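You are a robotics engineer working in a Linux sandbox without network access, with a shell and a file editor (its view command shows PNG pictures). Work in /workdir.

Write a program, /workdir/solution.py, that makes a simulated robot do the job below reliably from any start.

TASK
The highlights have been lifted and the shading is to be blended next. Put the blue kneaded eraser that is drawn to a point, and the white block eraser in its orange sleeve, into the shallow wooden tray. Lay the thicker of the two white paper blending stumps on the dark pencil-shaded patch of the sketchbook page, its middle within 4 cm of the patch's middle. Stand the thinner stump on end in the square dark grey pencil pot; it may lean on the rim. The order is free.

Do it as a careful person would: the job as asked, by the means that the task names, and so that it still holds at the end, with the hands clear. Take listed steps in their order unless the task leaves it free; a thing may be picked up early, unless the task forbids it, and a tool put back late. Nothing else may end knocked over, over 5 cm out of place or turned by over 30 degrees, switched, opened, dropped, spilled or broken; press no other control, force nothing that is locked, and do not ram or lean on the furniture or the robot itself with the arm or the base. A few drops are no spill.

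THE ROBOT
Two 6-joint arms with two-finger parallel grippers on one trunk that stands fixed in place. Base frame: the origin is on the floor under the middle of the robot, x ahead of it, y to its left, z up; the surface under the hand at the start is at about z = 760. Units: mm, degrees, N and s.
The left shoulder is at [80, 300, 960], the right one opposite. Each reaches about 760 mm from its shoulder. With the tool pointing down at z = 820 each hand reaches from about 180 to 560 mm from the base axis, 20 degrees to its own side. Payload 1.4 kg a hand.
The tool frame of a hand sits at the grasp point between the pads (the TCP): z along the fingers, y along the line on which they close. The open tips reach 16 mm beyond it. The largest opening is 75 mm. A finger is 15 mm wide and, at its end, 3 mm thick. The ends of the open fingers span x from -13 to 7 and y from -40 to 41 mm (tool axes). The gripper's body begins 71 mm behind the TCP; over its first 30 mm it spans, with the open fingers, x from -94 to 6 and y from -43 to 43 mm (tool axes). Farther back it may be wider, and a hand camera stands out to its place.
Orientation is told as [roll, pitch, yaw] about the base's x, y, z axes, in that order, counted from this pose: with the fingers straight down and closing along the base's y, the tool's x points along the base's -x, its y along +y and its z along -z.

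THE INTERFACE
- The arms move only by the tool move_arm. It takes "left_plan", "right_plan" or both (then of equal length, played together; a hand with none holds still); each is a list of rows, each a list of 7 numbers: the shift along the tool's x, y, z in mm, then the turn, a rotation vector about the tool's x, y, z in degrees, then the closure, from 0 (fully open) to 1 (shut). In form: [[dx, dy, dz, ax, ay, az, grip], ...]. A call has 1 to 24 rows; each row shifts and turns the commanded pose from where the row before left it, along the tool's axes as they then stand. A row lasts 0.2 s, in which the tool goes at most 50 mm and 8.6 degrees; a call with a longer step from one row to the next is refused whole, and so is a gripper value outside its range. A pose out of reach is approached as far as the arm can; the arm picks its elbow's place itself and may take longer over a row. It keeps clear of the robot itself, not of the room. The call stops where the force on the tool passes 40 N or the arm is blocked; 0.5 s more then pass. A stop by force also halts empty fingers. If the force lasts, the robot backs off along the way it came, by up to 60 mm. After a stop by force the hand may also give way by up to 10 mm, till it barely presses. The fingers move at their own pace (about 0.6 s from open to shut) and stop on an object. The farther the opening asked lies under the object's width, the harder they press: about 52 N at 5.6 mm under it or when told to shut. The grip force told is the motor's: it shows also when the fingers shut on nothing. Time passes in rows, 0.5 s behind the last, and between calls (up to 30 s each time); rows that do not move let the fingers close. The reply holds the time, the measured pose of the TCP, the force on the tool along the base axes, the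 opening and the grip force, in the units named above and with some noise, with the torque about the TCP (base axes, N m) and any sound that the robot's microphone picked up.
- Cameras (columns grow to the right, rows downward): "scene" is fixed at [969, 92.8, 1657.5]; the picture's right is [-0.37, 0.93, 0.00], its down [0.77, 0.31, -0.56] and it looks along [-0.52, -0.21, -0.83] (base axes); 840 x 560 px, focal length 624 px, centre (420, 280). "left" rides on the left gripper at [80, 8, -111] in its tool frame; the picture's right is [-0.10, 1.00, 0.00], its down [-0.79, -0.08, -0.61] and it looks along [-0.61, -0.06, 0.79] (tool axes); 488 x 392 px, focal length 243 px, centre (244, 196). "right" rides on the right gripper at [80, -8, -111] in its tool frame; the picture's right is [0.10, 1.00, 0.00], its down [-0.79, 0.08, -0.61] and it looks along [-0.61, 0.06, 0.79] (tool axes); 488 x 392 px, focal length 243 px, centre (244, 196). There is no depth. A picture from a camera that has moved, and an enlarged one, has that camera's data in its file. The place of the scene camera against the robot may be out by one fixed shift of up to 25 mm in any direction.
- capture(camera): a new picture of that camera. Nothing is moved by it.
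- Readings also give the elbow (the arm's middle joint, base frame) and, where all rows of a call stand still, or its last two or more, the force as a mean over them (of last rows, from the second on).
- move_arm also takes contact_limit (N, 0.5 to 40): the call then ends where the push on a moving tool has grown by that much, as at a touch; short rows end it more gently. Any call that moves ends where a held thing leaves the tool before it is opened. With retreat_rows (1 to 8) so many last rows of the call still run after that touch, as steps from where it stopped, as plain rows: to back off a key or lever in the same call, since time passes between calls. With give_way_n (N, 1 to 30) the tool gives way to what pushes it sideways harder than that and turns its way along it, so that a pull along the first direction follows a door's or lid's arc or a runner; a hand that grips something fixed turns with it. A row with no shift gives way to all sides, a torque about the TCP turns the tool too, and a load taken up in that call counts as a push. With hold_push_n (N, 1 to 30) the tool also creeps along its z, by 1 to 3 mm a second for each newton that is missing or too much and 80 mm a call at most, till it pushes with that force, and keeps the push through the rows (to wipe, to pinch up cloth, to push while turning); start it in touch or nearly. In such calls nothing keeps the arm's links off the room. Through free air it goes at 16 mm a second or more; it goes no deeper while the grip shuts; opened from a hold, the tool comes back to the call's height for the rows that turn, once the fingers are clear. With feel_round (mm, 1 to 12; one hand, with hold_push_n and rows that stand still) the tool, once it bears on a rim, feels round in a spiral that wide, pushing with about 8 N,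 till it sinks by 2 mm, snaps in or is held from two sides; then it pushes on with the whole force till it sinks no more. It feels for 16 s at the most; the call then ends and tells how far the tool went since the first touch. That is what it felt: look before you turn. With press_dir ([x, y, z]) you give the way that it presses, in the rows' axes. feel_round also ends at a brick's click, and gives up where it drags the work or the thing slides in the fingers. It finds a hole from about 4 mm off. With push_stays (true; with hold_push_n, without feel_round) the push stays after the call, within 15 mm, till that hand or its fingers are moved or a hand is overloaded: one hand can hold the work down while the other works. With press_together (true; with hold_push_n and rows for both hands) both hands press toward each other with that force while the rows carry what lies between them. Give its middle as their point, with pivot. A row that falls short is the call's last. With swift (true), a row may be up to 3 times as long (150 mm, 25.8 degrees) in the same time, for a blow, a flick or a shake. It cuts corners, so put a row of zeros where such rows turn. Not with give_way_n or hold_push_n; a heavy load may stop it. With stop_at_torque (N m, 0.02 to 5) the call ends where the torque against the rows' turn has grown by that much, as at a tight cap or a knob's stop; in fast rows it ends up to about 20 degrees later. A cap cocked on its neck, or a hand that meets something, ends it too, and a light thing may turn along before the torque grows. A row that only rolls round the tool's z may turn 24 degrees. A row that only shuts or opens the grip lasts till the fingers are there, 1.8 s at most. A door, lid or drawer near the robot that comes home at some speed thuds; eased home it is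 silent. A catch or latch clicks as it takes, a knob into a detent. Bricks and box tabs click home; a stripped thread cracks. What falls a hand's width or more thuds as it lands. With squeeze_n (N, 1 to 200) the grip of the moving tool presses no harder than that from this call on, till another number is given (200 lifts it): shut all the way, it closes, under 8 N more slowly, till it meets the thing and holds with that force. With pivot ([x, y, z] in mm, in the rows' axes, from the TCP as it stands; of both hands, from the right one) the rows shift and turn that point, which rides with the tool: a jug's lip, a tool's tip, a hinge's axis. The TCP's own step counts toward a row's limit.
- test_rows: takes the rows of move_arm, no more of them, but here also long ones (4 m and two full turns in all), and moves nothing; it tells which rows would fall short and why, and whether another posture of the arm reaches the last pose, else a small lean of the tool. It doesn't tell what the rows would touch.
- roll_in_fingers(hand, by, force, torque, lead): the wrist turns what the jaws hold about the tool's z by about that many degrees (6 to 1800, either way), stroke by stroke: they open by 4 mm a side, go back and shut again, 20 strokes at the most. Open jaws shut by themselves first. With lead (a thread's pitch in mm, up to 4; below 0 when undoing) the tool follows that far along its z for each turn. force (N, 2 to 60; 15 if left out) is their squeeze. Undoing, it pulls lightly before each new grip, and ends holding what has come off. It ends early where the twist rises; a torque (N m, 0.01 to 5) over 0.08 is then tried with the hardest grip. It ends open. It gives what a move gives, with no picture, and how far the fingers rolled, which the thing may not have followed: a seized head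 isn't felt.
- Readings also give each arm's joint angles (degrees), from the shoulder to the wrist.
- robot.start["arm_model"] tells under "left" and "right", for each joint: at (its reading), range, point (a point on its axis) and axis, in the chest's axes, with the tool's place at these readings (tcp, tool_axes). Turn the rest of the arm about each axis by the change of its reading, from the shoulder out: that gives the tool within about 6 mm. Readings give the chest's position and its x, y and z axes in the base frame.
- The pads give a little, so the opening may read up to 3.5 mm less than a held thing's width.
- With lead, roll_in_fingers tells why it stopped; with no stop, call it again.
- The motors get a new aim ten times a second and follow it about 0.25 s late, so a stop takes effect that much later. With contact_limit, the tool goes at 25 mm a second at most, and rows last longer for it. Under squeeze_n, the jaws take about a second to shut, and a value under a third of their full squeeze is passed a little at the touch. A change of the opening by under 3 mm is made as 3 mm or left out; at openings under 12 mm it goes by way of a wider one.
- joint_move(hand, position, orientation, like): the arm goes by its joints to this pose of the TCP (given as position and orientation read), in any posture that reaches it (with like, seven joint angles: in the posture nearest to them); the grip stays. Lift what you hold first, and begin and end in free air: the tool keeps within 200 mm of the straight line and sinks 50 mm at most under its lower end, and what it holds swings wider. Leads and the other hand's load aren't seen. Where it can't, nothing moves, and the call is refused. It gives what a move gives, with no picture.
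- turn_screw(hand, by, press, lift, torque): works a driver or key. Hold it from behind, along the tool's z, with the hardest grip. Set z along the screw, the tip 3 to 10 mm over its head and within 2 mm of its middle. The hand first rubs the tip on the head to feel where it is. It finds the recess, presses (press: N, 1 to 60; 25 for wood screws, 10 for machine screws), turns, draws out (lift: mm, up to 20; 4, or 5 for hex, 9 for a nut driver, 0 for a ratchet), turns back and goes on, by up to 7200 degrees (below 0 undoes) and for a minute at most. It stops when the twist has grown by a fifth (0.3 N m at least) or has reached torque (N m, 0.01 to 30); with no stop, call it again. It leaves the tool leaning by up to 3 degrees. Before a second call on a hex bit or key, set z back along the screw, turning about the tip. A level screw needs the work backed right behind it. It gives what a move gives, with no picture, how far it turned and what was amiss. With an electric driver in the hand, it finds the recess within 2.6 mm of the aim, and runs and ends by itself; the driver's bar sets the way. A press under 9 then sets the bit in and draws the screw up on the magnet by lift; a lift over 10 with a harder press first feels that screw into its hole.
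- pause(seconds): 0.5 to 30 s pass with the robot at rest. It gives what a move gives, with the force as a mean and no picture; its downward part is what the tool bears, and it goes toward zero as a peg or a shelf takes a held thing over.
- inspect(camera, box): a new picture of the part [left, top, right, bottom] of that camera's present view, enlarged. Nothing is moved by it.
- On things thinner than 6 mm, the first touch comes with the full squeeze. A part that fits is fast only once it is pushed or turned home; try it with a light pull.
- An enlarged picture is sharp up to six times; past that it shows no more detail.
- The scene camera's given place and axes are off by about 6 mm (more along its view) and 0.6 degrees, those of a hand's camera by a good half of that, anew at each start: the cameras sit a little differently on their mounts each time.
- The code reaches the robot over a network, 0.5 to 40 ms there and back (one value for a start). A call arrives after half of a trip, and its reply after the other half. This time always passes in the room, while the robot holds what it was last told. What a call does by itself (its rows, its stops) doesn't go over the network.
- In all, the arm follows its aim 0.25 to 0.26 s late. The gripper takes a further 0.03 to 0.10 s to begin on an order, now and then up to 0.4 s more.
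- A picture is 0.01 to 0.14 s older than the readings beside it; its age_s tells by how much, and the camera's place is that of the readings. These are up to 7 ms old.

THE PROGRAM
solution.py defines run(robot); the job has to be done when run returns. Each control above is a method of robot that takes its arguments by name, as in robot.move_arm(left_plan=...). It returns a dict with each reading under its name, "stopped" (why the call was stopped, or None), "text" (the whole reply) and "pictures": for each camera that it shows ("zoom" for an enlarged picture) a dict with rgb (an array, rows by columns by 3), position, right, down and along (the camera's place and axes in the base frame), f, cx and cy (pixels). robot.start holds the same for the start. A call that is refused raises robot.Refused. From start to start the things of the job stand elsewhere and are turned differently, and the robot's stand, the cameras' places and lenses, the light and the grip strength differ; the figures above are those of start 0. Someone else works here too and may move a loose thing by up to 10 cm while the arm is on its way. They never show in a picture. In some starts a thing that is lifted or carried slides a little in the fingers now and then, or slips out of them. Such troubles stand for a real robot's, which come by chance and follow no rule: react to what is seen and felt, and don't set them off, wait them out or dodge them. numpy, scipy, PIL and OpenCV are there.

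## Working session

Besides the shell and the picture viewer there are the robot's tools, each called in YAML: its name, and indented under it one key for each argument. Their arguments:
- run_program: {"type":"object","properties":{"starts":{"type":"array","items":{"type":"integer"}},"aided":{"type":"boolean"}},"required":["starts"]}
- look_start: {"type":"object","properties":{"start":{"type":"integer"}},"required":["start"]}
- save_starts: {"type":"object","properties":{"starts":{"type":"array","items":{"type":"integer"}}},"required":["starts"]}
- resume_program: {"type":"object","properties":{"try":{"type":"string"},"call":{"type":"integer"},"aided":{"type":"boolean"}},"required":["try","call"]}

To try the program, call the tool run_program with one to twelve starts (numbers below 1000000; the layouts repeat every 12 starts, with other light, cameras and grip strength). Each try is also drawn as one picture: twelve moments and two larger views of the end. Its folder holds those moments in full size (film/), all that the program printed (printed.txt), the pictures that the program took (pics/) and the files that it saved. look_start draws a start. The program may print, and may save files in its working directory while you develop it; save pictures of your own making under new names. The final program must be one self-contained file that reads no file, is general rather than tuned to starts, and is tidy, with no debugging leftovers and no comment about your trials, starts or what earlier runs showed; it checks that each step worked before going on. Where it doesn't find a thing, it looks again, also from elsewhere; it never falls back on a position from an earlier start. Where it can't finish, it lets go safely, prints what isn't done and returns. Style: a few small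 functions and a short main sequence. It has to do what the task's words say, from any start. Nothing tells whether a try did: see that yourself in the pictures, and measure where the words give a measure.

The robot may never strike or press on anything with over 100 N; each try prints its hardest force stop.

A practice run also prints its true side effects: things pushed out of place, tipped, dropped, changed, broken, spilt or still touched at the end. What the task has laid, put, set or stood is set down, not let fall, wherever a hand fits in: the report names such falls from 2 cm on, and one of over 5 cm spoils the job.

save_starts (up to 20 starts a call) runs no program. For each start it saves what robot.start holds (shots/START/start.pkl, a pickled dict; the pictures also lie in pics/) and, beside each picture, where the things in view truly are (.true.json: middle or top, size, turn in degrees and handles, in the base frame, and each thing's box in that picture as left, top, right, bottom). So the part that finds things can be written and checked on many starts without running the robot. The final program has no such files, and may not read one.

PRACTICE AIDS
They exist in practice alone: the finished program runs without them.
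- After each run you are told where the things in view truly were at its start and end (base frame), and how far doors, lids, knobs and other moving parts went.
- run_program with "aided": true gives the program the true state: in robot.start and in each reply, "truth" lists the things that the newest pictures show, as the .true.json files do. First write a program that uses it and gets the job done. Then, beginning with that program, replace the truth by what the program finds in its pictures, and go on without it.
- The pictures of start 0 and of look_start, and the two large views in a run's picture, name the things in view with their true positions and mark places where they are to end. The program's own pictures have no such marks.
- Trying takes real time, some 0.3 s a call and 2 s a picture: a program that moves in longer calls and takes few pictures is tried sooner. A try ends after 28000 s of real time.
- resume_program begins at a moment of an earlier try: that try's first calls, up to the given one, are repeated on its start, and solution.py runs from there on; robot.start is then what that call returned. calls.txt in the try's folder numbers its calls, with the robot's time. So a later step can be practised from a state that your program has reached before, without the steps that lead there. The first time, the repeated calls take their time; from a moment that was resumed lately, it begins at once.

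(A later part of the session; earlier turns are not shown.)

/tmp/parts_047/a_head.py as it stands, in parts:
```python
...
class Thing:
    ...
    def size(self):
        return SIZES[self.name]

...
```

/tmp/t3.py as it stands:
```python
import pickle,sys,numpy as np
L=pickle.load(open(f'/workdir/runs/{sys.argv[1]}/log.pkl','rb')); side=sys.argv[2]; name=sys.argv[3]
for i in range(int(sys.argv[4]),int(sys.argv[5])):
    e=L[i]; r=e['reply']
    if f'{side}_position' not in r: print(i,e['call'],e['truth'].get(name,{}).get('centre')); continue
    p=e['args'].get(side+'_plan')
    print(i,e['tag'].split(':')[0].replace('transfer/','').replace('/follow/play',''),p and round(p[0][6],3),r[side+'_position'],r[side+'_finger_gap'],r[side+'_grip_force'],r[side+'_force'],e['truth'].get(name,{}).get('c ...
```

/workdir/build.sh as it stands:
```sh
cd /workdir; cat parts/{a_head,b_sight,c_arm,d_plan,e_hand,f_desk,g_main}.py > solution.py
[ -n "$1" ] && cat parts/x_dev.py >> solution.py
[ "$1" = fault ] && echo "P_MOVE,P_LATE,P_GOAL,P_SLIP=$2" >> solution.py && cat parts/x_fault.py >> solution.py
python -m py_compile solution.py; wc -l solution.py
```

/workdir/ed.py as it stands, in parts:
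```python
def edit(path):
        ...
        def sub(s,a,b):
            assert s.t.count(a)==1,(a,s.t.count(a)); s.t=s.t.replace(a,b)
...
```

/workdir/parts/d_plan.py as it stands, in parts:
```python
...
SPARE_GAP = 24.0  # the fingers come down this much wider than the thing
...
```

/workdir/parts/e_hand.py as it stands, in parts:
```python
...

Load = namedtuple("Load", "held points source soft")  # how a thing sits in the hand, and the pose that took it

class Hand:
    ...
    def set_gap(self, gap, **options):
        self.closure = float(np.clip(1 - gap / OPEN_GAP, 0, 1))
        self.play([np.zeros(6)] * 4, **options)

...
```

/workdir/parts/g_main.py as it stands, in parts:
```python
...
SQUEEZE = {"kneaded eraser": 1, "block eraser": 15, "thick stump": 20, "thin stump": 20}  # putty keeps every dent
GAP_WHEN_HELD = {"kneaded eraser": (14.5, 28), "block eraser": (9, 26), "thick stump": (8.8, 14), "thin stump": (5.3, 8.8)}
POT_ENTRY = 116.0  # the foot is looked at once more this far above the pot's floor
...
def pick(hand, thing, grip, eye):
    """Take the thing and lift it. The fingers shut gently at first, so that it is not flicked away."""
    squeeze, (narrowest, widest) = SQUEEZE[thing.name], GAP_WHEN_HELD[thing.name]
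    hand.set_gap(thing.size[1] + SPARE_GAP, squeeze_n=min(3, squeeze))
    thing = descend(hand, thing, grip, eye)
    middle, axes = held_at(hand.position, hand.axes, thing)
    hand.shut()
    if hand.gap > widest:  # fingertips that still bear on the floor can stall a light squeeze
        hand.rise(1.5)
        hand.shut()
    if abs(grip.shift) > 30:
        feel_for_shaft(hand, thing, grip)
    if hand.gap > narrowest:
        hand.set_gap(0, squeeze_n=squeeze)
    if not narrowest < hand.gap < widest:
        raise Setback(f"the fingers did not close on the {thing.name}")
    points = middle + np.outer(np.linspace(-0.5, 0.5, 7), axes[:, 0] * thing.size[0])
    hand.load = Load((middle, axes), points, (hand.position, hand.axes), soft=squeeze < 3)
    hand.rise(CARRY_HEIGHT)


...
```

```bash
cd /workdir; python /tmp/t3.py 054_start4106 right "kneaded eraser" 24 40 | cut -c1-150;  python /tmp/t3.py 037_start2137 right "kneaded eraser" 24 38 | cut -c1-150
```

```text
24 pick/descend/touch_along/touch_down/reach 0.347 [335.5, -190.6, 780.7] 47.8 0.1 [-2.3, -0.2, 6.2] [334.0, -195.0, 772.0] None None
25 pick/descend/touch_along/touch_down/reach 0.347 [335.7, -190.8, 780.6] 47.8 0.0 [-0.6, -1.0, 6.8] [334.0, -195.0, 772.0] None None
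26 pick/descend/touch_along/touch_down 0.347 [335.4, -190.2, 781.1] 48.0 0.1 [0.6, 0.0, 3.6] [334.0, -195.0, 772.0] None None
27 pick/shut/set_gap/play 1.0 [334.5, -189.1, 780.9] 21.0 0.8 [-1.6, -1.9, 2.6] [334.0, -195.0, 772.0] None None
28 pick/shut/set_gap/play 1.0 [334.5, -189.1, 780.8] 21.0 0.1 [-1.6, -1.0, 2.4] [334.0, -195.0, 772.0] None None
29 pick/set_gap/play 1.0 [334.5, -188.9, 780.8] 17.4 2.5 [-2.4, -0.7, 3.2] [334.0, -195.0, 773.0] None None
30 pick/rise/reach 1.0 [333.4, -190.4, 828.6] 17.2 2.1 [-0.4, -0.7, -3.9] [333.0, -196.0, 820.0] None None
31 lay/travel 1.0 [339.6, 25.2, 830.5] 17.2 1.5 [-7.4, -7.6, -0.1] [342.0, 16.0, 820.0] None None
32 capture [342.0, 16.0, 820.0]
33 lay/set_down/travel 1.0 [325.4, 38.6, 830.4] 17.2 0.9 [-0.8, -1.7, 0.5] [329.0, 28.0, 819.0] None None
34 lay/set_down/lower_to/reach 1.0 [324.8, 37.9, 813.5] 17.2 0.6 [1.1, 0.3, 2.6] [328.0, 27.0, 803.0] None None
35 lay/set_down/lower_to/reach 1.0 [324.8, 38.0, 805.6] 17.2 1.5 [0.2, -0.2, 1.6] [328.0, 27.0, 795.0] None None
36 lay/set_down/touch_down/reach 0.771 [323.8, 37.5, 799.5] 17.2 1.1 [0.2, 0.2, 2.1] [327.0, 27.0, 789.0] None None
37 lay/set_down/touch_down/reach 0.771 [322.9, 37.3, 792.4] 17.2 1.4 [-1.8, -4.5, 1.2] [327.0, 27.0, 782.0] None None
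38 lay/set_down/touch_down/reach 0.771 [324.2, 37.1, 786.3] 17.2 1.4 [-0.4, 0.7, 1.9] [327.0, 27.0, 776.0] None None
39 lay/set_down/touch_down/reach 0.771 [324.2, 37.6, 781.7] 17.2 0.9 [1.1, 0.9, 2.5] [327.0, 27.0, 771.0] None None
24 pick/touch_along/touch_down/reach 0.347 [387.4, -183.0, 780.2] 48.0 0.0 [-4.7, -1.9, 4.0] [384.0, -195.0, 772.0] None None
25 pick/touch_along/touch_down/reach 0.347 [388.3, -183.2, 779.4] 48.0 0.0 [-3.9, -1.0, 7.1] [384.0, -195.0, 772.0] None None
26 pick/touch_along/touch_down 0.347 [387.9, -182.8, 780.2] 48.0 0.0 [-0.2, -0.4, 3.8] [384.0, -195.0, 772.0] None None
27 pick/shut/set_gap/play 1.0 [387.7, -181.3, 780.0] 17.7 2.0 [-0.4, -0.7, 3.9] [383.0, -193.0, 772.0] None None
28 pick/shut/set_gap/play 1.0 [387.7, -181.3, 780.0] 17.7 1.8 [-1.2, -1.2, 3.5] [383.0, -193.0, 772.0] None None
29 pick/rise/reach 1.0 [386.2, -182.6, 828.0] 17.4 1.3 [-4.7, -2.4, -1.4] [383.0, -195.0, 819.0] None None
30 lay/travel 1.0 [369.8, 6.3, 832.2] 17.4 1.4 [-5.8, -4.6, -0.6] [372.0, -14.0, 819.0] None None
31 capture [372.0, -14.0, 819.0]
32 lay/set_down/travel 1.0 [350.8, 18.8, 826.8] 17.4 0.5 [3.2, 2.3, 1.0] [354.0, -3.0, 814.0] None None
33 lay/set_down/lower_to/reach 1.0 [351.7, 19.9, 815.1] 17.4 0.6 [2.8, 1.7, 2.8] [355.0, -3.0, 803.0] None None
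34 lay/set_down/lower_to/reach 1.0 [350.6, 20.2, 803.8] 17.4 1.1 [0.2, -0.3, 1.3] [354.0, -3.0, 792.0] None None
35 lay/set_down/touch_down/reach 0.768 [350.5, 20.3, 798.5] 17.4 1.3 [-2.2, -1.2, 0.1] [354.0, -3.0, 786.0] None None
36 lay/set_down/touch_down/reach 0.768 [350.9, 20.8, 793.4] 17.4 0.9 [0.8, 0.2, 0.5] [355.0, -2.0, 781.0] None None
37 lay/set_down/touch_down/reach 0.768 [350.9, 20.3, 788.0] 17.4 1.5 [-0.2, 0.0, 2.3] [354.0, -3.0, 776.0] None None
```

```bash
cd /workdir; cat > /tmp/e.py <<'EOF'
from ed import edit
with edit('parts/g_main.py') as e:
    e.sub("""    squeeze, (narrowest, widest) = SQUEEZE[thing.name], GAP_WHEN_HELD[thing.name]
    hand.set_gap(thing.size[1] + SPARE_GAP, squeeze_n=min(3, squeeze))
""","""    squeeze, (narrowest, widest) = SQUEEZE[thing.name], GAP_WHEN_HELD[thing.name]
    soft = squeeze < GENTLE_SQUEEZE
    hand.set_gap(thing.size[1] + SPARE_GAP, squeeze_n=min(GENTLE_SQUEEZE, squeeze))
""")
    e.sub("""    if hand.gap > narrowest:
        hand.set_gap(0, squeeze_n=squeeze)
""","""    if hand.gap > narrowest and not soft:
        hand.set_gap(0, squeeze_n=squeeze)
""")
    e.sub("(hand.position, hand.axes), soft=squeeze < 3)","(hand.position, hand.axes), soft)")
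    e.sub("""GAP_WHEN_HELD = {""","""GENTLE_SQUEEZE = 3
GAP_WHEN_HELD = {""")
with edit('parts/e_hand.py') as e:
    e.sub('''Load = namedtuple("Load", "held points source soft")  # how a thing sits in the hand, and the pose that took it''',
          '''# How a thing sits in the hand, points along it in tool axes, the pose that took it, and whether it dents.
Load = namedtuple("Load", "held points source soft")''')
EOF
python -c "import sys; sys.path.insert(0,'.'); exec(open('/tmp/e.py').read())"; bash build.sh dev
```

```text
1292 solution.py
```

run_program:
  starts: [4116,4118,4120,4122,4125,4126,4130,4132]
  aided: true

```text
start 4116: the program ran to its end; ended at 377 s after 261 calls; force stops 0; side effects: none; picture: runs/055_start4116/film.png
truly, at the start (base frame, mm): pointed kneaded eraser middle [384.0, -195.0, 772.0]; wooden tool tray middle [338.0, 7.0, 769.0], turned -3.0 degrees; white block eraser middle [468.0, 132.0, 766.0], turned -78.0 degrees; thick blending stump middle [460.0, -320.0, 771.0], turned -180.0 degrees; sketchbook middle [499.0, -314.0, 763.0], turned 179.0 degrees; thin blending stump middle [638.0, 151.0, 764.0], turned -36.0 degrees; pencil pot middle [717.0, 5.0, 809.0], turned 10.0 degrees; phone volume key middle [477.0, -238.0, 771.0], slid to -0.0 (shut 0.0, open 1.0); mobile phone middle [516.0, -199.0, 771.0], turned 179.0 degrees; thin paper sheet middle [555.0, -310.0, 765.0], its own corners [[709.0, -104.0, 764.0], [432.0, -85.0, 765.0], [401.0, -522.0, 765.0], [680.0, -514.0, 765.0]], 100% lying open; plain wooden pencil middle [724.0, -439.0, 763.0], turned 85.0 degrees; round kneaded eraser middle [779.0, -396.0, 769.0]; clear wrapper middle [783.0, -402.0, 761.0], its own corners [[802.0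, -386.0, 760.0], [764.0, -377.0, 760.0], [765.0, -419.0, 761.0], [806.0, -423.0, 762.0]], 100% lying open; yellow pencil middle [680.0, -598.0, 764.0], turned -108.0 degrees; headphones power key middle [811.0, -202.0, 831.0], slid to -0.0 (shut 0.0, open 1.0); dark green pencil middle [701.0, -585.0, 764.0], turned -102.0 degrees
truly, at the end (base frame, mm): pointed kneaded eraser middle [365.0, 13.0, 771.0]; wooden tool tray middle [338.0, 8.0, 769.0], turned -3.0 degrees; white block eraser middle [305.0, 18.0, 770.0], turned -110.0 degrees; thick blending stump middle [378.0, -220.0, 771.0], turned -96.0 degrees; sketchbook middle [499.0, -314.0, 763.0], turned 179.0 degrees; thin blending stump middle [697.0, -25.0, 826.0], turned -130.0 degrees; pencil pot middle [717.0, 5.0, 809.0], turned 10.0 degrees; sketchbook cover middle [482.0, -744.0, 763.0], turned to -0.0 degrees (shut 180.0, open 0.0)
truly, parts that move: phone volume key slides from 0 (shut) to 1 (open) mm: -0 at the start, -0 to -0 on the way, -0 at the end; headphones power key slides from 0 (shut) to 1 (open) mm: -0 at the start, -0 to -0 on the way, -0 at the end; sketchbook cover turns from 180 (shut) to 0 (open) degrees: 0 at the start, 0 to 0 on the way, -0 at the end; plain ear cup turns from 0 (shut) to 95 (open) degrees: 0 at the start, 0 to 0 on the way, 0 at the end; keyed ear cup turns from 0 (shut) to 95 (open) degrees: 0 at the start, 0 to 0 on the way, 0 at the end; phone power key slides from 0 (shut) to 1 (open) mm: -0 at the start, -0 to -0 on the way, -0 at the end
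The kneaded eraser is at the tray.
The block eraser is at the tray.
The thick stump is at the patch.
The thin stump is at the pot.

start 4118: the program ran to its end; ended at 304 s after 218 calls; force stops 0; side effects: none; picture: runs/055_start4118/film.png
truly, at the start (base frame, mm): pointed kneaded eraser middle [334.0, -195.0, 772.0]; wooden tool tray middle [361.0, 20.0, 769.0], turned 177.0 degrees; white block eraser middle [393.0, 166.0, 766.0], turned -122.0 degrees; thick blending stump middle [410.0, -320.0, 771.0], turned -180.0 degrees; sketchbook middle [449.0, -314.0, 763.0], turned 179.0 degrees; thin blending stump middle [525.0, 109.0, 764.0], turned 10.0 degrees; pencil pot middle [557.0, 22.0, 809.0], turned -121.0 degrees; phone volume key middle [427.0, -238.0, 771.0], slid to -0.0 (shut 0.0, open 1.0); phone power key middle [427.0, -210.0, 771.0], slid to -0.0 (shut 0.0, open 1.0); thin paper sheet middle [505.0, -310.0, 765.0], its own corners [[659.0, -104.0, 764.0], [382.0, -85.0, 765.0], [351.0, -522.0, 765.0], [630.0, -514.0, 765.0]], 100% lying open; mobile phone middle [466.0, -199.0, 771.0], turned 179.0 degrees; plain wooden pencil middle [674.0, -439.0, 763.0], turned 85.0 degrees; round kneaded eraser middle [729.0, -396.0, 769.0]; clear wrapper middle [733.0, -402.0, 761.0], its own corners [[752.0, -386.0, 760.0], [714.0, -377.0, 760.0], [715.0, -419.0, 761.0], [756.0, -423.0, 762.0]], 100% lying open; headphones power key middle [761.0, -202.0, 831.0], slid to -0.0 (shut 0.0, open 1.0); keyed ear cup middle [771.0, -222.0, 800.0], turned to 0.0 degrees (shut 0.0, open 95.0)
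truly, at the end (base frame, mm): pointed kneaded eraser middle [322.0, 35.0, 771.0]; wooden tool tray middle [360.0, 22.0, 769.0], turned 177.0 degrees; white block eraser middle [401.0, 16.0, 770.0], turned -167.0 degrees; thick blending stump middle [332.0, -200.0, 771.0], turned -94.0 degrees; sketchbook middle [449.0, -314.0, 763.0], turned 179.0 degrees; thin blending stump middle [529.0, 21.0, 822.0], turned 32.0 degrees; pencil pot middle [557.0, 22.0, 809.0], turned -121.0 degrees; sketchbook cover middle [432.0, -744.0, 763.0], turned to -0.0 degrees (shut 180.0, open 0.0)
truly, parts that move: phone volume key slides from 0 (shut) to 1 (open) mm: -0 at the start, -0 to -0 on the way, -0 at the end; phone power key slides from 0 (shut) to 1 (open) mm: -0 at the start, -0 to -0 on the way, -0 at the end; headphones power key slides from 0 (shut) to 1 (open) mm: -0 at the start, -0 to -0 on the way, -0 at the end; keyed ear cup turns from 0 (shut) to 95 (open) degrees: 0 at the start, 0 to 0 on the way, 0 at the end; sketchbook cover turns from 180 (shut) to 0 (open) degrees: 0 at the start, 0 to 0 on the way, -0 at the end; plain ear cup turns from 0 (shut) to 95 (open) degrees: 0 at the start, 0 to 0 on the way, 0 at the end
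The kneaded eraser is at the tray.
The block eraser is at the tray.
The thick stump is at the patch.
The thin stump is at the pot.

start 4120: the program ran to its end; ended at 405 s after 263 calls; force stops 0; side effects: none; picture: runs/055_start4120/film.png
truly, at the start (base frame, mm): pointed kneaded eraser middle [613.0, 102.0, 773.0]; wooden tool tray middle [462.0, -117.0, 769.0], turned 82.0 degrees; white block eraser middle [330.0, -84.0, 766.0], turned -16.0 degrees; thick blending stump middle [685.0, -25.0, 771.0], turned 178.0 degrees; sketchbook middle [724.0, -20.0, 763.0], turned 177.0 degrees; thin blending stump middle [223.0, -17.0, 764.0], turned 106.0 degrees; pencil pot middle [439.0, 175.0, 809.0], turned -91.0 degrees; plain ear cup middle [580.0, 299.0, 801.0], turned to 0.0 degrees (shut 0.0, open 95.0); folding headphones middle [618.0, 312.0, 784.0], turned -90.0 degrees; white eraser chip middle [616.0, 252.0, 762.0], turned -90.0 degrees; keyed ear cup middle [672.0, 321.0, 800.0], turned to 0.0 degrees (shut 0.0, open 95.0); sketchbook cover middle [693.0, -450.0, 755.0], turned to -2.0 degrees (shut 180.0, open 0.0); mobile phone middle [745.0, 94.0, 771.0], turned 177.0 degrees; eraser case lid middle [697.0, 580.0, 787.0], turned to -0.0 degrees (shut 0.0, open 120.0); eraser case middle [700.0, 580.0, 773.0], turned -90.0 degrees
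truly, at the end (base frame, mm): pointed kneaded eraser middle [478.0, -81.0, 771.0]; wooden tool tray middle [465.0, -116.0, 769.0], turned 82.0 degrees; white block eraser middle [464.0, -147.0, 770.0], turned -38.0 degrees; thick blending stump middle [603.0, 99.0, 771.0], turned -141.0 degrees; sketchbook middle [725.0, -21.0, 763.0], turned 177.0 degrees; thin blending stump middle [464.0, 150.0, 826.0], turned 132.0 degrees; pencil pot middle [439.0, 175.0, 809.0], turned -91.0 degrees
truly, parts that move: plain ear cup turns from 0 (shut) to 95 (open) degrees: 0 at the start, 0 to 0 on the way, 0 at the end; keyed ear cup turns from 0 (shut) to 95 (open) degrees: 0 at the start, 0 to 0 on the way, 0 at the end; sketchbook cover turns from 180 (shut) to 0 (open) degrees: -2 at the start, -2 to -2 on the way, -2 at the end; eraser case lid turns from 0 (shut) to 120 (open) degrees: -0 at the start, -0 to -0 on the way, -0 at the end; headphones power key slides from 0 (shut) to 1 (open) mm: -0 at the start, -0 to -0 on the way, -0 at the end; phone volume key slides from 0 (shut) to 1 (open) mm: -0 at the start, -0 to -0 on the way, -0 at the end; phone power key slides from 0 (shut) to 1 (open) mm: -0 at the start, -0 to -0 on the way, -0 at the end
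The kneaded eraser is at the tray.
The block eraser is at the tray.
The thick stump is at the patch.
The thin stump is at the pot.

start 4122: the program ran to its end; ended at 310 s after 216 calls; force stops 0; side effects: none; picture: runs/055_start4122/film.png
truly, at the start (base frame, mm): pointed kneaded eraser middle [384.0, -145.0, 772.0]; wooden tool tray middle [404.0, 52.0, 769.0], turned 176.0 degrees; white block eraser middle [443.0, 251.0, 766.0], turned -96.0 degrees; thick blending stump middle [460.0, -270.0, 771.0], turned -180.0 degrees; sketchbook middle [499.0, -264.0, 763.0], turned 179.0 degrees; thin blending stump middle [530.0, 212.0, 764.0], turned -88.0 degrees; pencil pot middle [594.0, 79.0, 809.0], turned 168.0 degrees; thin paper sheet middle [555.0, -260.0, 765.0], its own corners [[709.0, -54.0, 764.0], [432.0, -35.0, 765.0], [401.0, -472.0, 765.0], [680.0, -464.0, 765.0]], 100% lying open; mobile phone middle [516.0, -149.0, 771.0], turned 179.0 degrees; plain wooden pencil middle [724.0, -389.0, 763.0], turned 85.0 degrees; yellow pencil middle [680.0, -548.0, 764.0], turned -108.0 degrees; dark green pencil middle [701.0, -535.0, 764.0], turned -102.0 degrees; round kneaded eraser middle [779.0, -346.0, 769.0]; clear wrapper middle [783.0, -352.0, 761.0], its own corners [[802.0, -336.0, 760.0], [764.0, -327.0, 760.0], [765.0, -369.0, 761.0], [806.0, -373.0, 762.0]], 100% lying open; white eraser chip middle [752.0, -116.0, 762.0], turned -180.0 degrees; sketchbook cover middle [482.0, -694.0, 763.0], turned to 0.0 degrees (shut 180.0, open 0.0)
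truly, at the end (base frame, mm): pointed kneaded eraser middle [361.0, 62.0, 771.0]; wooden tool tray middle [404.0, 52.0, 769.0], turned 176.0 degrees; white block eraser middle [441.0, 51.0, 770.0], turned -168.0 degrees; thick blending stump middle [379.0, -148.0, 771.0], turned -98.0 degrees; sketchbook middle [499.0, -264.0, 763.0], turned 179.0 degrees; thin blending stump middle [615.0, 48.0, 827.0], turned 118.0 degrees; pencil pot middle [594.0, 79.0, 809.0], turned 168.0 degrees; sketchbook cover middle [482.0, -694.0, 763.0], turned to -0.0 degrees (shut 180.0, open 0.0)
truly, parts that move: sketchbook cover turns from 180 (shut) to 0 (open) degrees: 0 at the start, 0 to 0 on the way, -0 at the end; phone power key slides from 0 (shut) to 1 (open) mm: -0 at the start, -0 to -0 on the way, -0 at the end; plain ear cup turns from 0 (shut) to 95 (open) degrees: 0 at the start, 0 to 0 on the way, 0 at the end; keyed ear cup turns from 0 (shut) to 95 (open) degrees: 0 at the start, 0 to 0 on the way, 0 at the end; phone volume key slides from 0 (shut) to 1 (open) mm: -0 at the start, -0 to -0 on the way, -0 at the end; headphones power key slides from 0 (shut) to 1 (open) mm: -0 at the start, -0 to -0 on the way, -0 at the end
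The kneaded eraser is at the tray.
The block eraser is at the tray.
The thick stump is at the patch.
The thin stump is at the pot.

start 4125: the program ran to its end; ended at 311 s after 207 calls; force stops 0; side effects: none; picture: runs/055_start4125/film.png
truly, at the start (base frame, mm): pointed kneaded eraser middle [536.0, -127.0, 772.0]; wooden tool tray middle [333.0, 16.0, 769.0], turned -13.0 degrees; white block eraser middle [415.0, 188.0, 766.0], turned 78.0 degrees; thick blending stump middle [417.0, -211.0, 771.0], turned 94.0 degrees; sketchbook middle [426.0, -249.0, 763.0], turned 93.0 degrees; thin blending stump middle [495.0, 172.0, 764.0], turned 120.0 degrees; pencil pot middle [688.0, 51.0, 809.0], turned -178.0 degrees; thin paper sheet middle [433.0, -306.0, 765.0], its own corners [[649.0, -444.0, 764.0], [649.0, -167.0, 765.0], [211.0, -167.0, 765.0], [239.0, -444.0, 765.0]], 100% lying open; mobile phone middle [542.0, -259.0, 771.0], turned 93.0 degrees; plain wooden pencil middle [674.0, -439.0, 763.0], turned 85.0 degrees; round kneaded eraser middle [729.0, -396.0, 769.0]; clear wrapper middle [733.0, -402.0, 761.0], its own corners [[752.0, -386.0, 760.0], [714.0, -377.0, 760.0], [715.0, -419.0, 761.0], [756.0, -423.0, 762.0]], 100% lying open; headphones power key middle [761.0, -202.0, 831.0], slid to -0.0 (shut 0.0, open 1.0); keyed ear cup middle [771.0, -222.0, 800.0], turned to 0.0 degrees (shut 0.0, open 95.0); yellow pencil middle [630.0, -598.0, 764.0], turned -108.0 degrees; dark green pencil middle [651.0, -585.0, 764.0], turned -102.0 degrees
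truly, at the end (base frame, mm): pointed kneaded eraser middle [362.0, 3.0, 771.0]; wooden tool tray middle [334.0, 16.0, 769.0], turned -12.0 degrees; white block eraser middle [301.0, 28.0, 770.0], turned 30.0 degrees; thick blending stump middle [530.0, -123.0, 771.0], turned -2.0 degrees; sketchbook middle [426.0, -249.0, 763.0], turned 93.0 degrees; thin blending stump middle [718.0, 28.0, 825.0], turned 138.0 degrees; pencil pot middle [692.0, 48.0, 809.0], turned -174.0 degrees; thin paper sheet middle [433.0, -306.0, 765.0], its own corners [[649.0, -444.0, 764.0], [649.0, -167.0, 765.0], [211.0, -168.0, 765.0], [239.0, -445.0, 765.0]], 100% lying open
truly, parts that move: headphones power key slides from 0 (shut) to 1 (open) mm: -0 at the start, -0 to -0 on the way, -0 at the end; keyed ear cup turns from 0 (shut) to 95 (open) degrees: 0 at the start, 0 to 0 on the way, 0 at the end; plain ear cup turns from 0 (shut) to 95 (open) degrees: 0 at the start, 0 to 0 on the way, 0 at the end; phone volume key slides from 0 (shut) to 1 (open) mm: -0 at the start, -0 to -0 on the way, -0 at the end; phone power key slides from 0 (shut) to 1 (open) mm: -0 at the start, -0 to -0 on the way, -0 at the end; sketchbook cover turns from 180 (shut) to 0 (open) degrees: -2 at the start, -2 to -2 on the way, -2 at the end
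The kneaded eraser is at the tray.
The block eraser is at the tray.
The thick stump is at the patch.
The thin stump is at the pot.

start 4126: the program ran to its end; ended at 301 s after 205 calls; force stops 0; side effects: none; picture: runs/055_start4126/film.png
truly, at the start (base frame, mm): pointed kneaded eraser middle [384.0, -95.0, 772.0]; wooden tool tray middle [436.0, 92.0, 769.0], turned 1.0 degrees; white block eraser middle [392.0, 249.0, 766.0], turned 127.0 degrees; thick blending stump middle [460.0, -220.0, 771.0], turned -180.0 degrees; sketchbook middle [499.0, -214.0, 763.0], turned 179.0 degrees; thin blending stump middle [471.0, 248.0, 764.0], turned 66.0 degrees; pencil pot middle [683.0, 173.0, 809.0], turned -69.0 degrees; pencil shaving middle [315.0, -373.0, 761.0], turned -180.0 degrees; phone volume key middle [477.0, -138.0, 771.0], slid to -0.0 (shut 0.0, open 1.0); thin paper sheet middle [555.0, -210.0, 765.0], its own corners [[709.0, -4.0, 764.0], [432.0, 15.0, 765.0], [401.0, -422.0, 765.0], [680.0, -414.0, 765.0]], 100% lying open; mobile phone middle [516.0, -99.0, 771.0], turned 179.0 degrees; sketchbook cover middle [482.0, -644.0, 763.0], turned to 0.0 degrees (shut 180.0, open 0.0)
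truly, at the end (base frame, mm): pointed kneaded eraser middle [394.0, 96.0, 771.0]; wooden tool tray middle [436.0, 92.0, 769.0], turned 1.0 degrees; white block eraser middle [465.0, 85.0, 770.0], turned 178.0 degrees; thick blending stump middle [382.0, -102.0, 771.0], turned -99.0 degrees; sketchbook middle [499.0, -214.0, 763.0], turned 179.0 degrees; thin blending stump middle [717.0, 158.0, 826.0], turned -16.0 degrees; pencil pot middle [685.0, 172.0, 809.0], turned -67.0 degrees; sketchbook cover middle [482.0, -644.0, 763.0], turned to -0.0 degrees (shut 180.0, open 0.0)
truly, parts that move: phone volume key slides from 0 (shut) to 1 (open) mm: -0 at the start, -0 to -0 on the way, -0 at the end; sketchbook cover turns from 180 (shut) to 0 (open) degrees: 0 at the start, 0 to 0 on the way, -0 at the end; plain ear cup turns from 0 (shut) to 95 (open) degrees: 0 at the start, 0 to 0 on the way, 0 at the end; keyed ear cup turns from 0 (shut) to 95 (open) degrees: 0 at the start, 0 to 0 on the way, 0 at the end; phone power key slides from 0 (shut) to 1 (open) mm: -0 at the start, -0 to -0 on the way, -0 at the end
The kneaded eraser is at the tray.
The block eraser is at the tray.
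The thick stump is at the patch.
The thin stump is at the pot.

start 4130: the program ran to its end; ended at 301 s after 215 calls; force stops 0; side effects: none; picture: runs/055_start4130/film.png
truly, at the start (base frame, mm): pointed kneaded eraser middle [334.0, -195.0, 772.0]; wooden tool tray middle [361.0, 20.0, 769.0], turned 177.0 degrees; white block eraser middle [393.0, 166.0, 766.0], turned -122.0 degrees; thick blending stump middle [410.0, -320.0, 771.0], turned -180.0 degrees; sketchbook middle [449.0, -314.0, 763.0], turned 179.0 degrees; thin blending stump middle [525.0, 109.0, 764.0], turned 10.0 degrees; pencil pot middle [557.0, 22.0, 809.0], turned -121.0 degrees; phone volume key middle [427.0, -238.0, 771.0], slid to -0.0 (shut 0.0, open 1.0); phone power key middle [427.0, -210.0, 771.0], slid to -0.0 (shut 0.0, open 1.0); thin paper sheet middle [505.0, -310.0, 765.0], its own corners [[659.0, -104.0, 764.0], [382.0, -85.0, 765.0], [351.0, -522.0, 765.0], [630.0, -514.0, 765.0]], 100% lying open; mobile phone middle [466.0, -199.0, 771.0], turned 179.0 degrees; plain wooden pencil middle [674.0, -439.0, 763.0], turned 85.0 degrees; white eraser chip middle [702.0, -166.0, 762.0], turned -180.0 degrees; round kneaded eraser middle [729.0, -396.0, 769.0]; clear wrapper middle [733.0, -402.0, 761.0], its own corners [[752.0, -386.0, 760.0], [714.0, -377.0, 760.0], [715.0, -419.0, 761.0], [756.0, -423.0, 762.0]], 100% lying open; keyed ear cup middle [771.0, -222.0, 800.0], turned to 0.0 degrees (shut 0.0, open 95.0)
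truly, at the end (base frame, mm): pointed kneaded eraser middle [321.0, 27.0, 771.0]; wooden tool tray middle [362.0, 18.0, 769.0], turned 177.0 degrees; white block eraser middle [411.0, 22.0, 770.0], turned -137.0 degrees; thick blending stump middle [330.0, -221.0, 771.0], turned -86.0 degrees; sketchbook middle [449.0, -314.0, 763.0], turned 179.0 degrees; thin blending stump middle [523.0, 11.0, 827.0], turned 12.0 degrees; pencil pot middle [559.0, 20.0, 809.0], turned -122.0 degrees; sketchbook cover middle [432.0, -744.0, 763.0], turned to -0.0 degrees (shut 180.0, open 0.0)
truly, parts that move: phone volume key slides from 0 (shut) to 1 (open) mm: -0 at the start, -0 to -0 on the way, -0 at the end; phone power key slides from 0 (shut) to 1 (open) mm: -0 at the start, -0 to -0 on the way, -0 at the end; keyed ear cup turns from 0 (shut) to 95 (open) degrees: 0 at the start, 0 to 0 on the way, 0 at the end; sketchbook cover turns from 180 (shut) to 0 (open) degrees: 0 at the start, 0 to 0 on the way, -0 at the end; plain ear cup turns from 0 (shut) to 95 (open) degrees: 0 at the start, 0 to 0 on the way, 0 at the end; headphones power key slides from 0 (shut) to 1 (open) mm: -0 at the start, -0 to -0 on the way, -0 at the end
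The kneaded eraser is at the tray.
The block eraser is at the tray.
The thick stump is at the patch.
The thin stump is at the pot.

start 4132: the program ran to its end; ended at 392 s after 265 calls; force stops 0; side effects: none; picture: runs/055_start4132/film.png
truly, at the start (base frame, mm): pointed kneaded eraser middle [613.0, 102.0, 773.0]; wooden tool tray middle [462.0, -117.0, 769.0], turned 82.0 degrees; white block eraser middle [330.0, -84.0, 766.0], turned -16.0 degrees; thick blending stump middle [685.0, -25.0, 771.0], turned 178.0 degrees; sketchbook middle [724.0, -20.0, 763.0], turned 177.0 degrees; thin blending stump middle [223.0, -17.0, 764.0], turned 106.0 degrees; pencil pot middle [439.0, 175.0, 809.0], turned -91.0 degrees; plain ear cup middle [580.0, 299.0, 801.0], turned to 0.0 degrees (shut 0.0, open 95.0); folding headphones middle [618.0, 312.0, 784.0], turned -90.0 degrees; white eraser chip middle [616.0, 252.0, 762.0], turned -90.0 degrees; keyed ear cup middle [672.0, 321.0, 800.0], turned to 0.0 degrees (shut 0.0, open 95.0); sketchbook cover middle [693.0, -450.0, 755.0], turned to -2.0 degrees (shut 180.0, open 0.0); mobile phone middle [745.0, 94.0, 771.0], turned 177.0 degrees; eraser case lid middle [697.0, 580.0, 787.0], turned to -0.0 degrees (shut 0.0, open 120.0); eraser case middle [700.0, 580.0, 773.0], turned -90.0 degrees
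truly, at the end (base frame, mm): pointed kneaded eraser middle [472.0, -77.0, 771.0]; wooden tool tray middle [466.0, -116.0, 769.0], turned 81.0 degrees; white block eraser middle [467.0, -144.0, 770.0], turned -84.0 degrees; thick blending stump middle [605.0, 88.0, 771.0], turned -128.0 degrees; sketchbook middle [724.0, -20.0, 763.0], turned 177.0 degrees; thin blending stump middle [464.0, 150.0, 826.0], turned 131.0 degrees; pencil pot middle [439.0, 175.0, 809.0], turned -91.0 degrees
truly, parts that move: plain ear cup turns from 0 (shut) to 95 (open) degrees: 0 at the start, 0 to 0 on the way, 0 at the end; keyed ear cup turns from 0 (shut) to 95 (open) degrees: 0 at the start, 0 to 0 on the way, 0 at the end; sketchbook cover turns from 180 (shut) to 0 (open) degrees: -2 at the start, -2 to -2 on the way, -2 at the end; eraser case lid turns from 0 (shut) to 120 (open) degrees: -0 at the start, -0 to -0 on the way, -0 at the end; phone volume key slides from 0 (shut) to 1 (open) mm: -0 at the start, -0 to -0 on the way, -0 at the end; headphones power key slides from 0 (shut) to 1 (open) mm: -0 at the start, -0 to -0 on the way, -0 at the end; phone power key slides from 0 (shut) to 1 (open) mm: -0 at the start, -0 to -0 on the way, -0 at the end
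The kneaded eraser is at the tray.
The block eraser is at the tray.
The thick stump is at the patch.
The thin stump is at the pot.
```

```bash
cd /workdir; for s in 4120 4132; do echo == $s; grep -e plan -e shut -e touch -e "recog patch" runs/055_start$s/dbg.txt | sed -n '/plan thick/,/plan thin/p' | cut -c1-100; done; echo; grep -A14 "plan thin" runs/055_start4118/dbg.txt | grep -v "sight survey" | cut -c1-170; for d in runs/055_*; do echo -n "${d##*start}: "; grep -h " shut" $d/dbg.txt | awk '{printf "%s/%s ",$3,$4}'; echo; done
```

```text
== 4120
96 plan thick stump right -50 180 40 0 
118  touch [  2.   3. -11.] 36.0
122 MOVED phone [3. 3. 0.] transfer/transfer/pick/descend/touch_along/touch_down/reach/follow/play
124  touch [8. 3. 2.] 36.0
126  shut 10.8 20.3 [642. -14. 792.]
130  recog patch 0.49 [591.  92.] 80 24.0
138  touch [ 5.  2. 11.] 10.5
147 plan thick stump right -50 180 40 0 
150 plan thick stump left 0 180 30 -12 
169  touch [-2. -1. 14.] 36.0
175  touch [-3.  4. -4.] 36.0
177  shut 10.8 17.1 [581.  68. 785.]
181  recog patch 0.74 [609.  94.] 84 0.0
189  touch [ 1. -0.  9.] 10.8
198 plan thin stump left -48 0 0 0 
== 4132
104 plan thick stump right 50 0 40 6 
107 plan thick stump right 50 0 46 6 
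125  touch [ 4.  2. -0.] 36.0
127  shut 11.0 7.1 [645. -25. 794.]
131  recog patch 0.61 [594.  92.] 81 24.0
140  touch [ 2.  3. 16.] 10.7
149 plan thick stump right -50 180 40 0 
167  touch [ 1. -0.  7.] 34.8
175  touch [ 0.  0. -1.] 34.8
177  shut 11.3 3.0 [571.  38. 792.]
181  recog patch 0.75 [611. 109.] 84 16.0
189  touch [ 2.  1. 16.] 10.7
198 plan thin stump left -48 0 0 0 

153 plan thin stump left -48 180 30 -6 
156  recog thin  1.00 (12,-17,0) 8.0
160  sight descend thin  1.00 (3,-18,1)
163  sight descend thin  1.00 (2,-16,1)
166  sight descend thin  1.00 (2,-12,1)
173  touch [ 0. -0. -2.] 30.4
175  shut 6.8 29.9 [473.  88. 787.]
177  gap 6.8
177  force 29.1
183  sight sight_pot pot 0.93 (-11,-1,-0)
183  foot [-1. 21. -3.] [565.  33. 916.] {'centre': [552.0, 37.0, 981.0], 'yaw': 37.0, 'tilt': 82, 'foot_top_z': [916.0, 1046.0]}
189  sight sight_pot pot 0.89 (-11,-1,1)
189  foot [-6.  6.  3.] [564.  11. 883.] {'centre': [553.0, 18.0, 945.0], 'yaw': 37.0, 'tilt': 82, 'foot_top_z': [880.0, 1010.0]}
200  touch [ 1. -1.  3.] 6.8
207  touch [ 1. -1. -1.] 6.8
4116: 21.8/0.8 20.5/6.6 11.2/6.1 7.4/6.0 6.7/24.9 
4118: 21.3/0.9 20.9/6.1 11.4/6.8 6.8/29.9 
4120: 21.1/1.1 21.4/3.2 10.8/20.3 10.8/17.1 6.5/33.2 
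4122: 21.0/0.7 20.4/6.7 11.4/6.9 7.2/7.1 
4125: 21.8/0.1 21.5/2.8 11.2/6.6 6.5/38.1 
4126: 21.2/1.3 21.6/2.7 11.2/6.3 6.8/17.6 
4130: 21.1/1.1 21.3/2.4 11.2/6.8 7.3/5.7 
4132: 20.3/1.2 21.5/1.9 11.0/7.1 11.3/3.0 6.7/35.8 
```

```bash
cd /workdir; bash build.sh; cp solution.py /tmp/solution_056.py; rm -rf /tmp/parts_056; cp -r parts /tmp/parts_056; awk 'length>130' solution.py | wc -l; python -m pyflakes solution.py 2>/dev/null | head
```

```text
1226 solution.py
0
```

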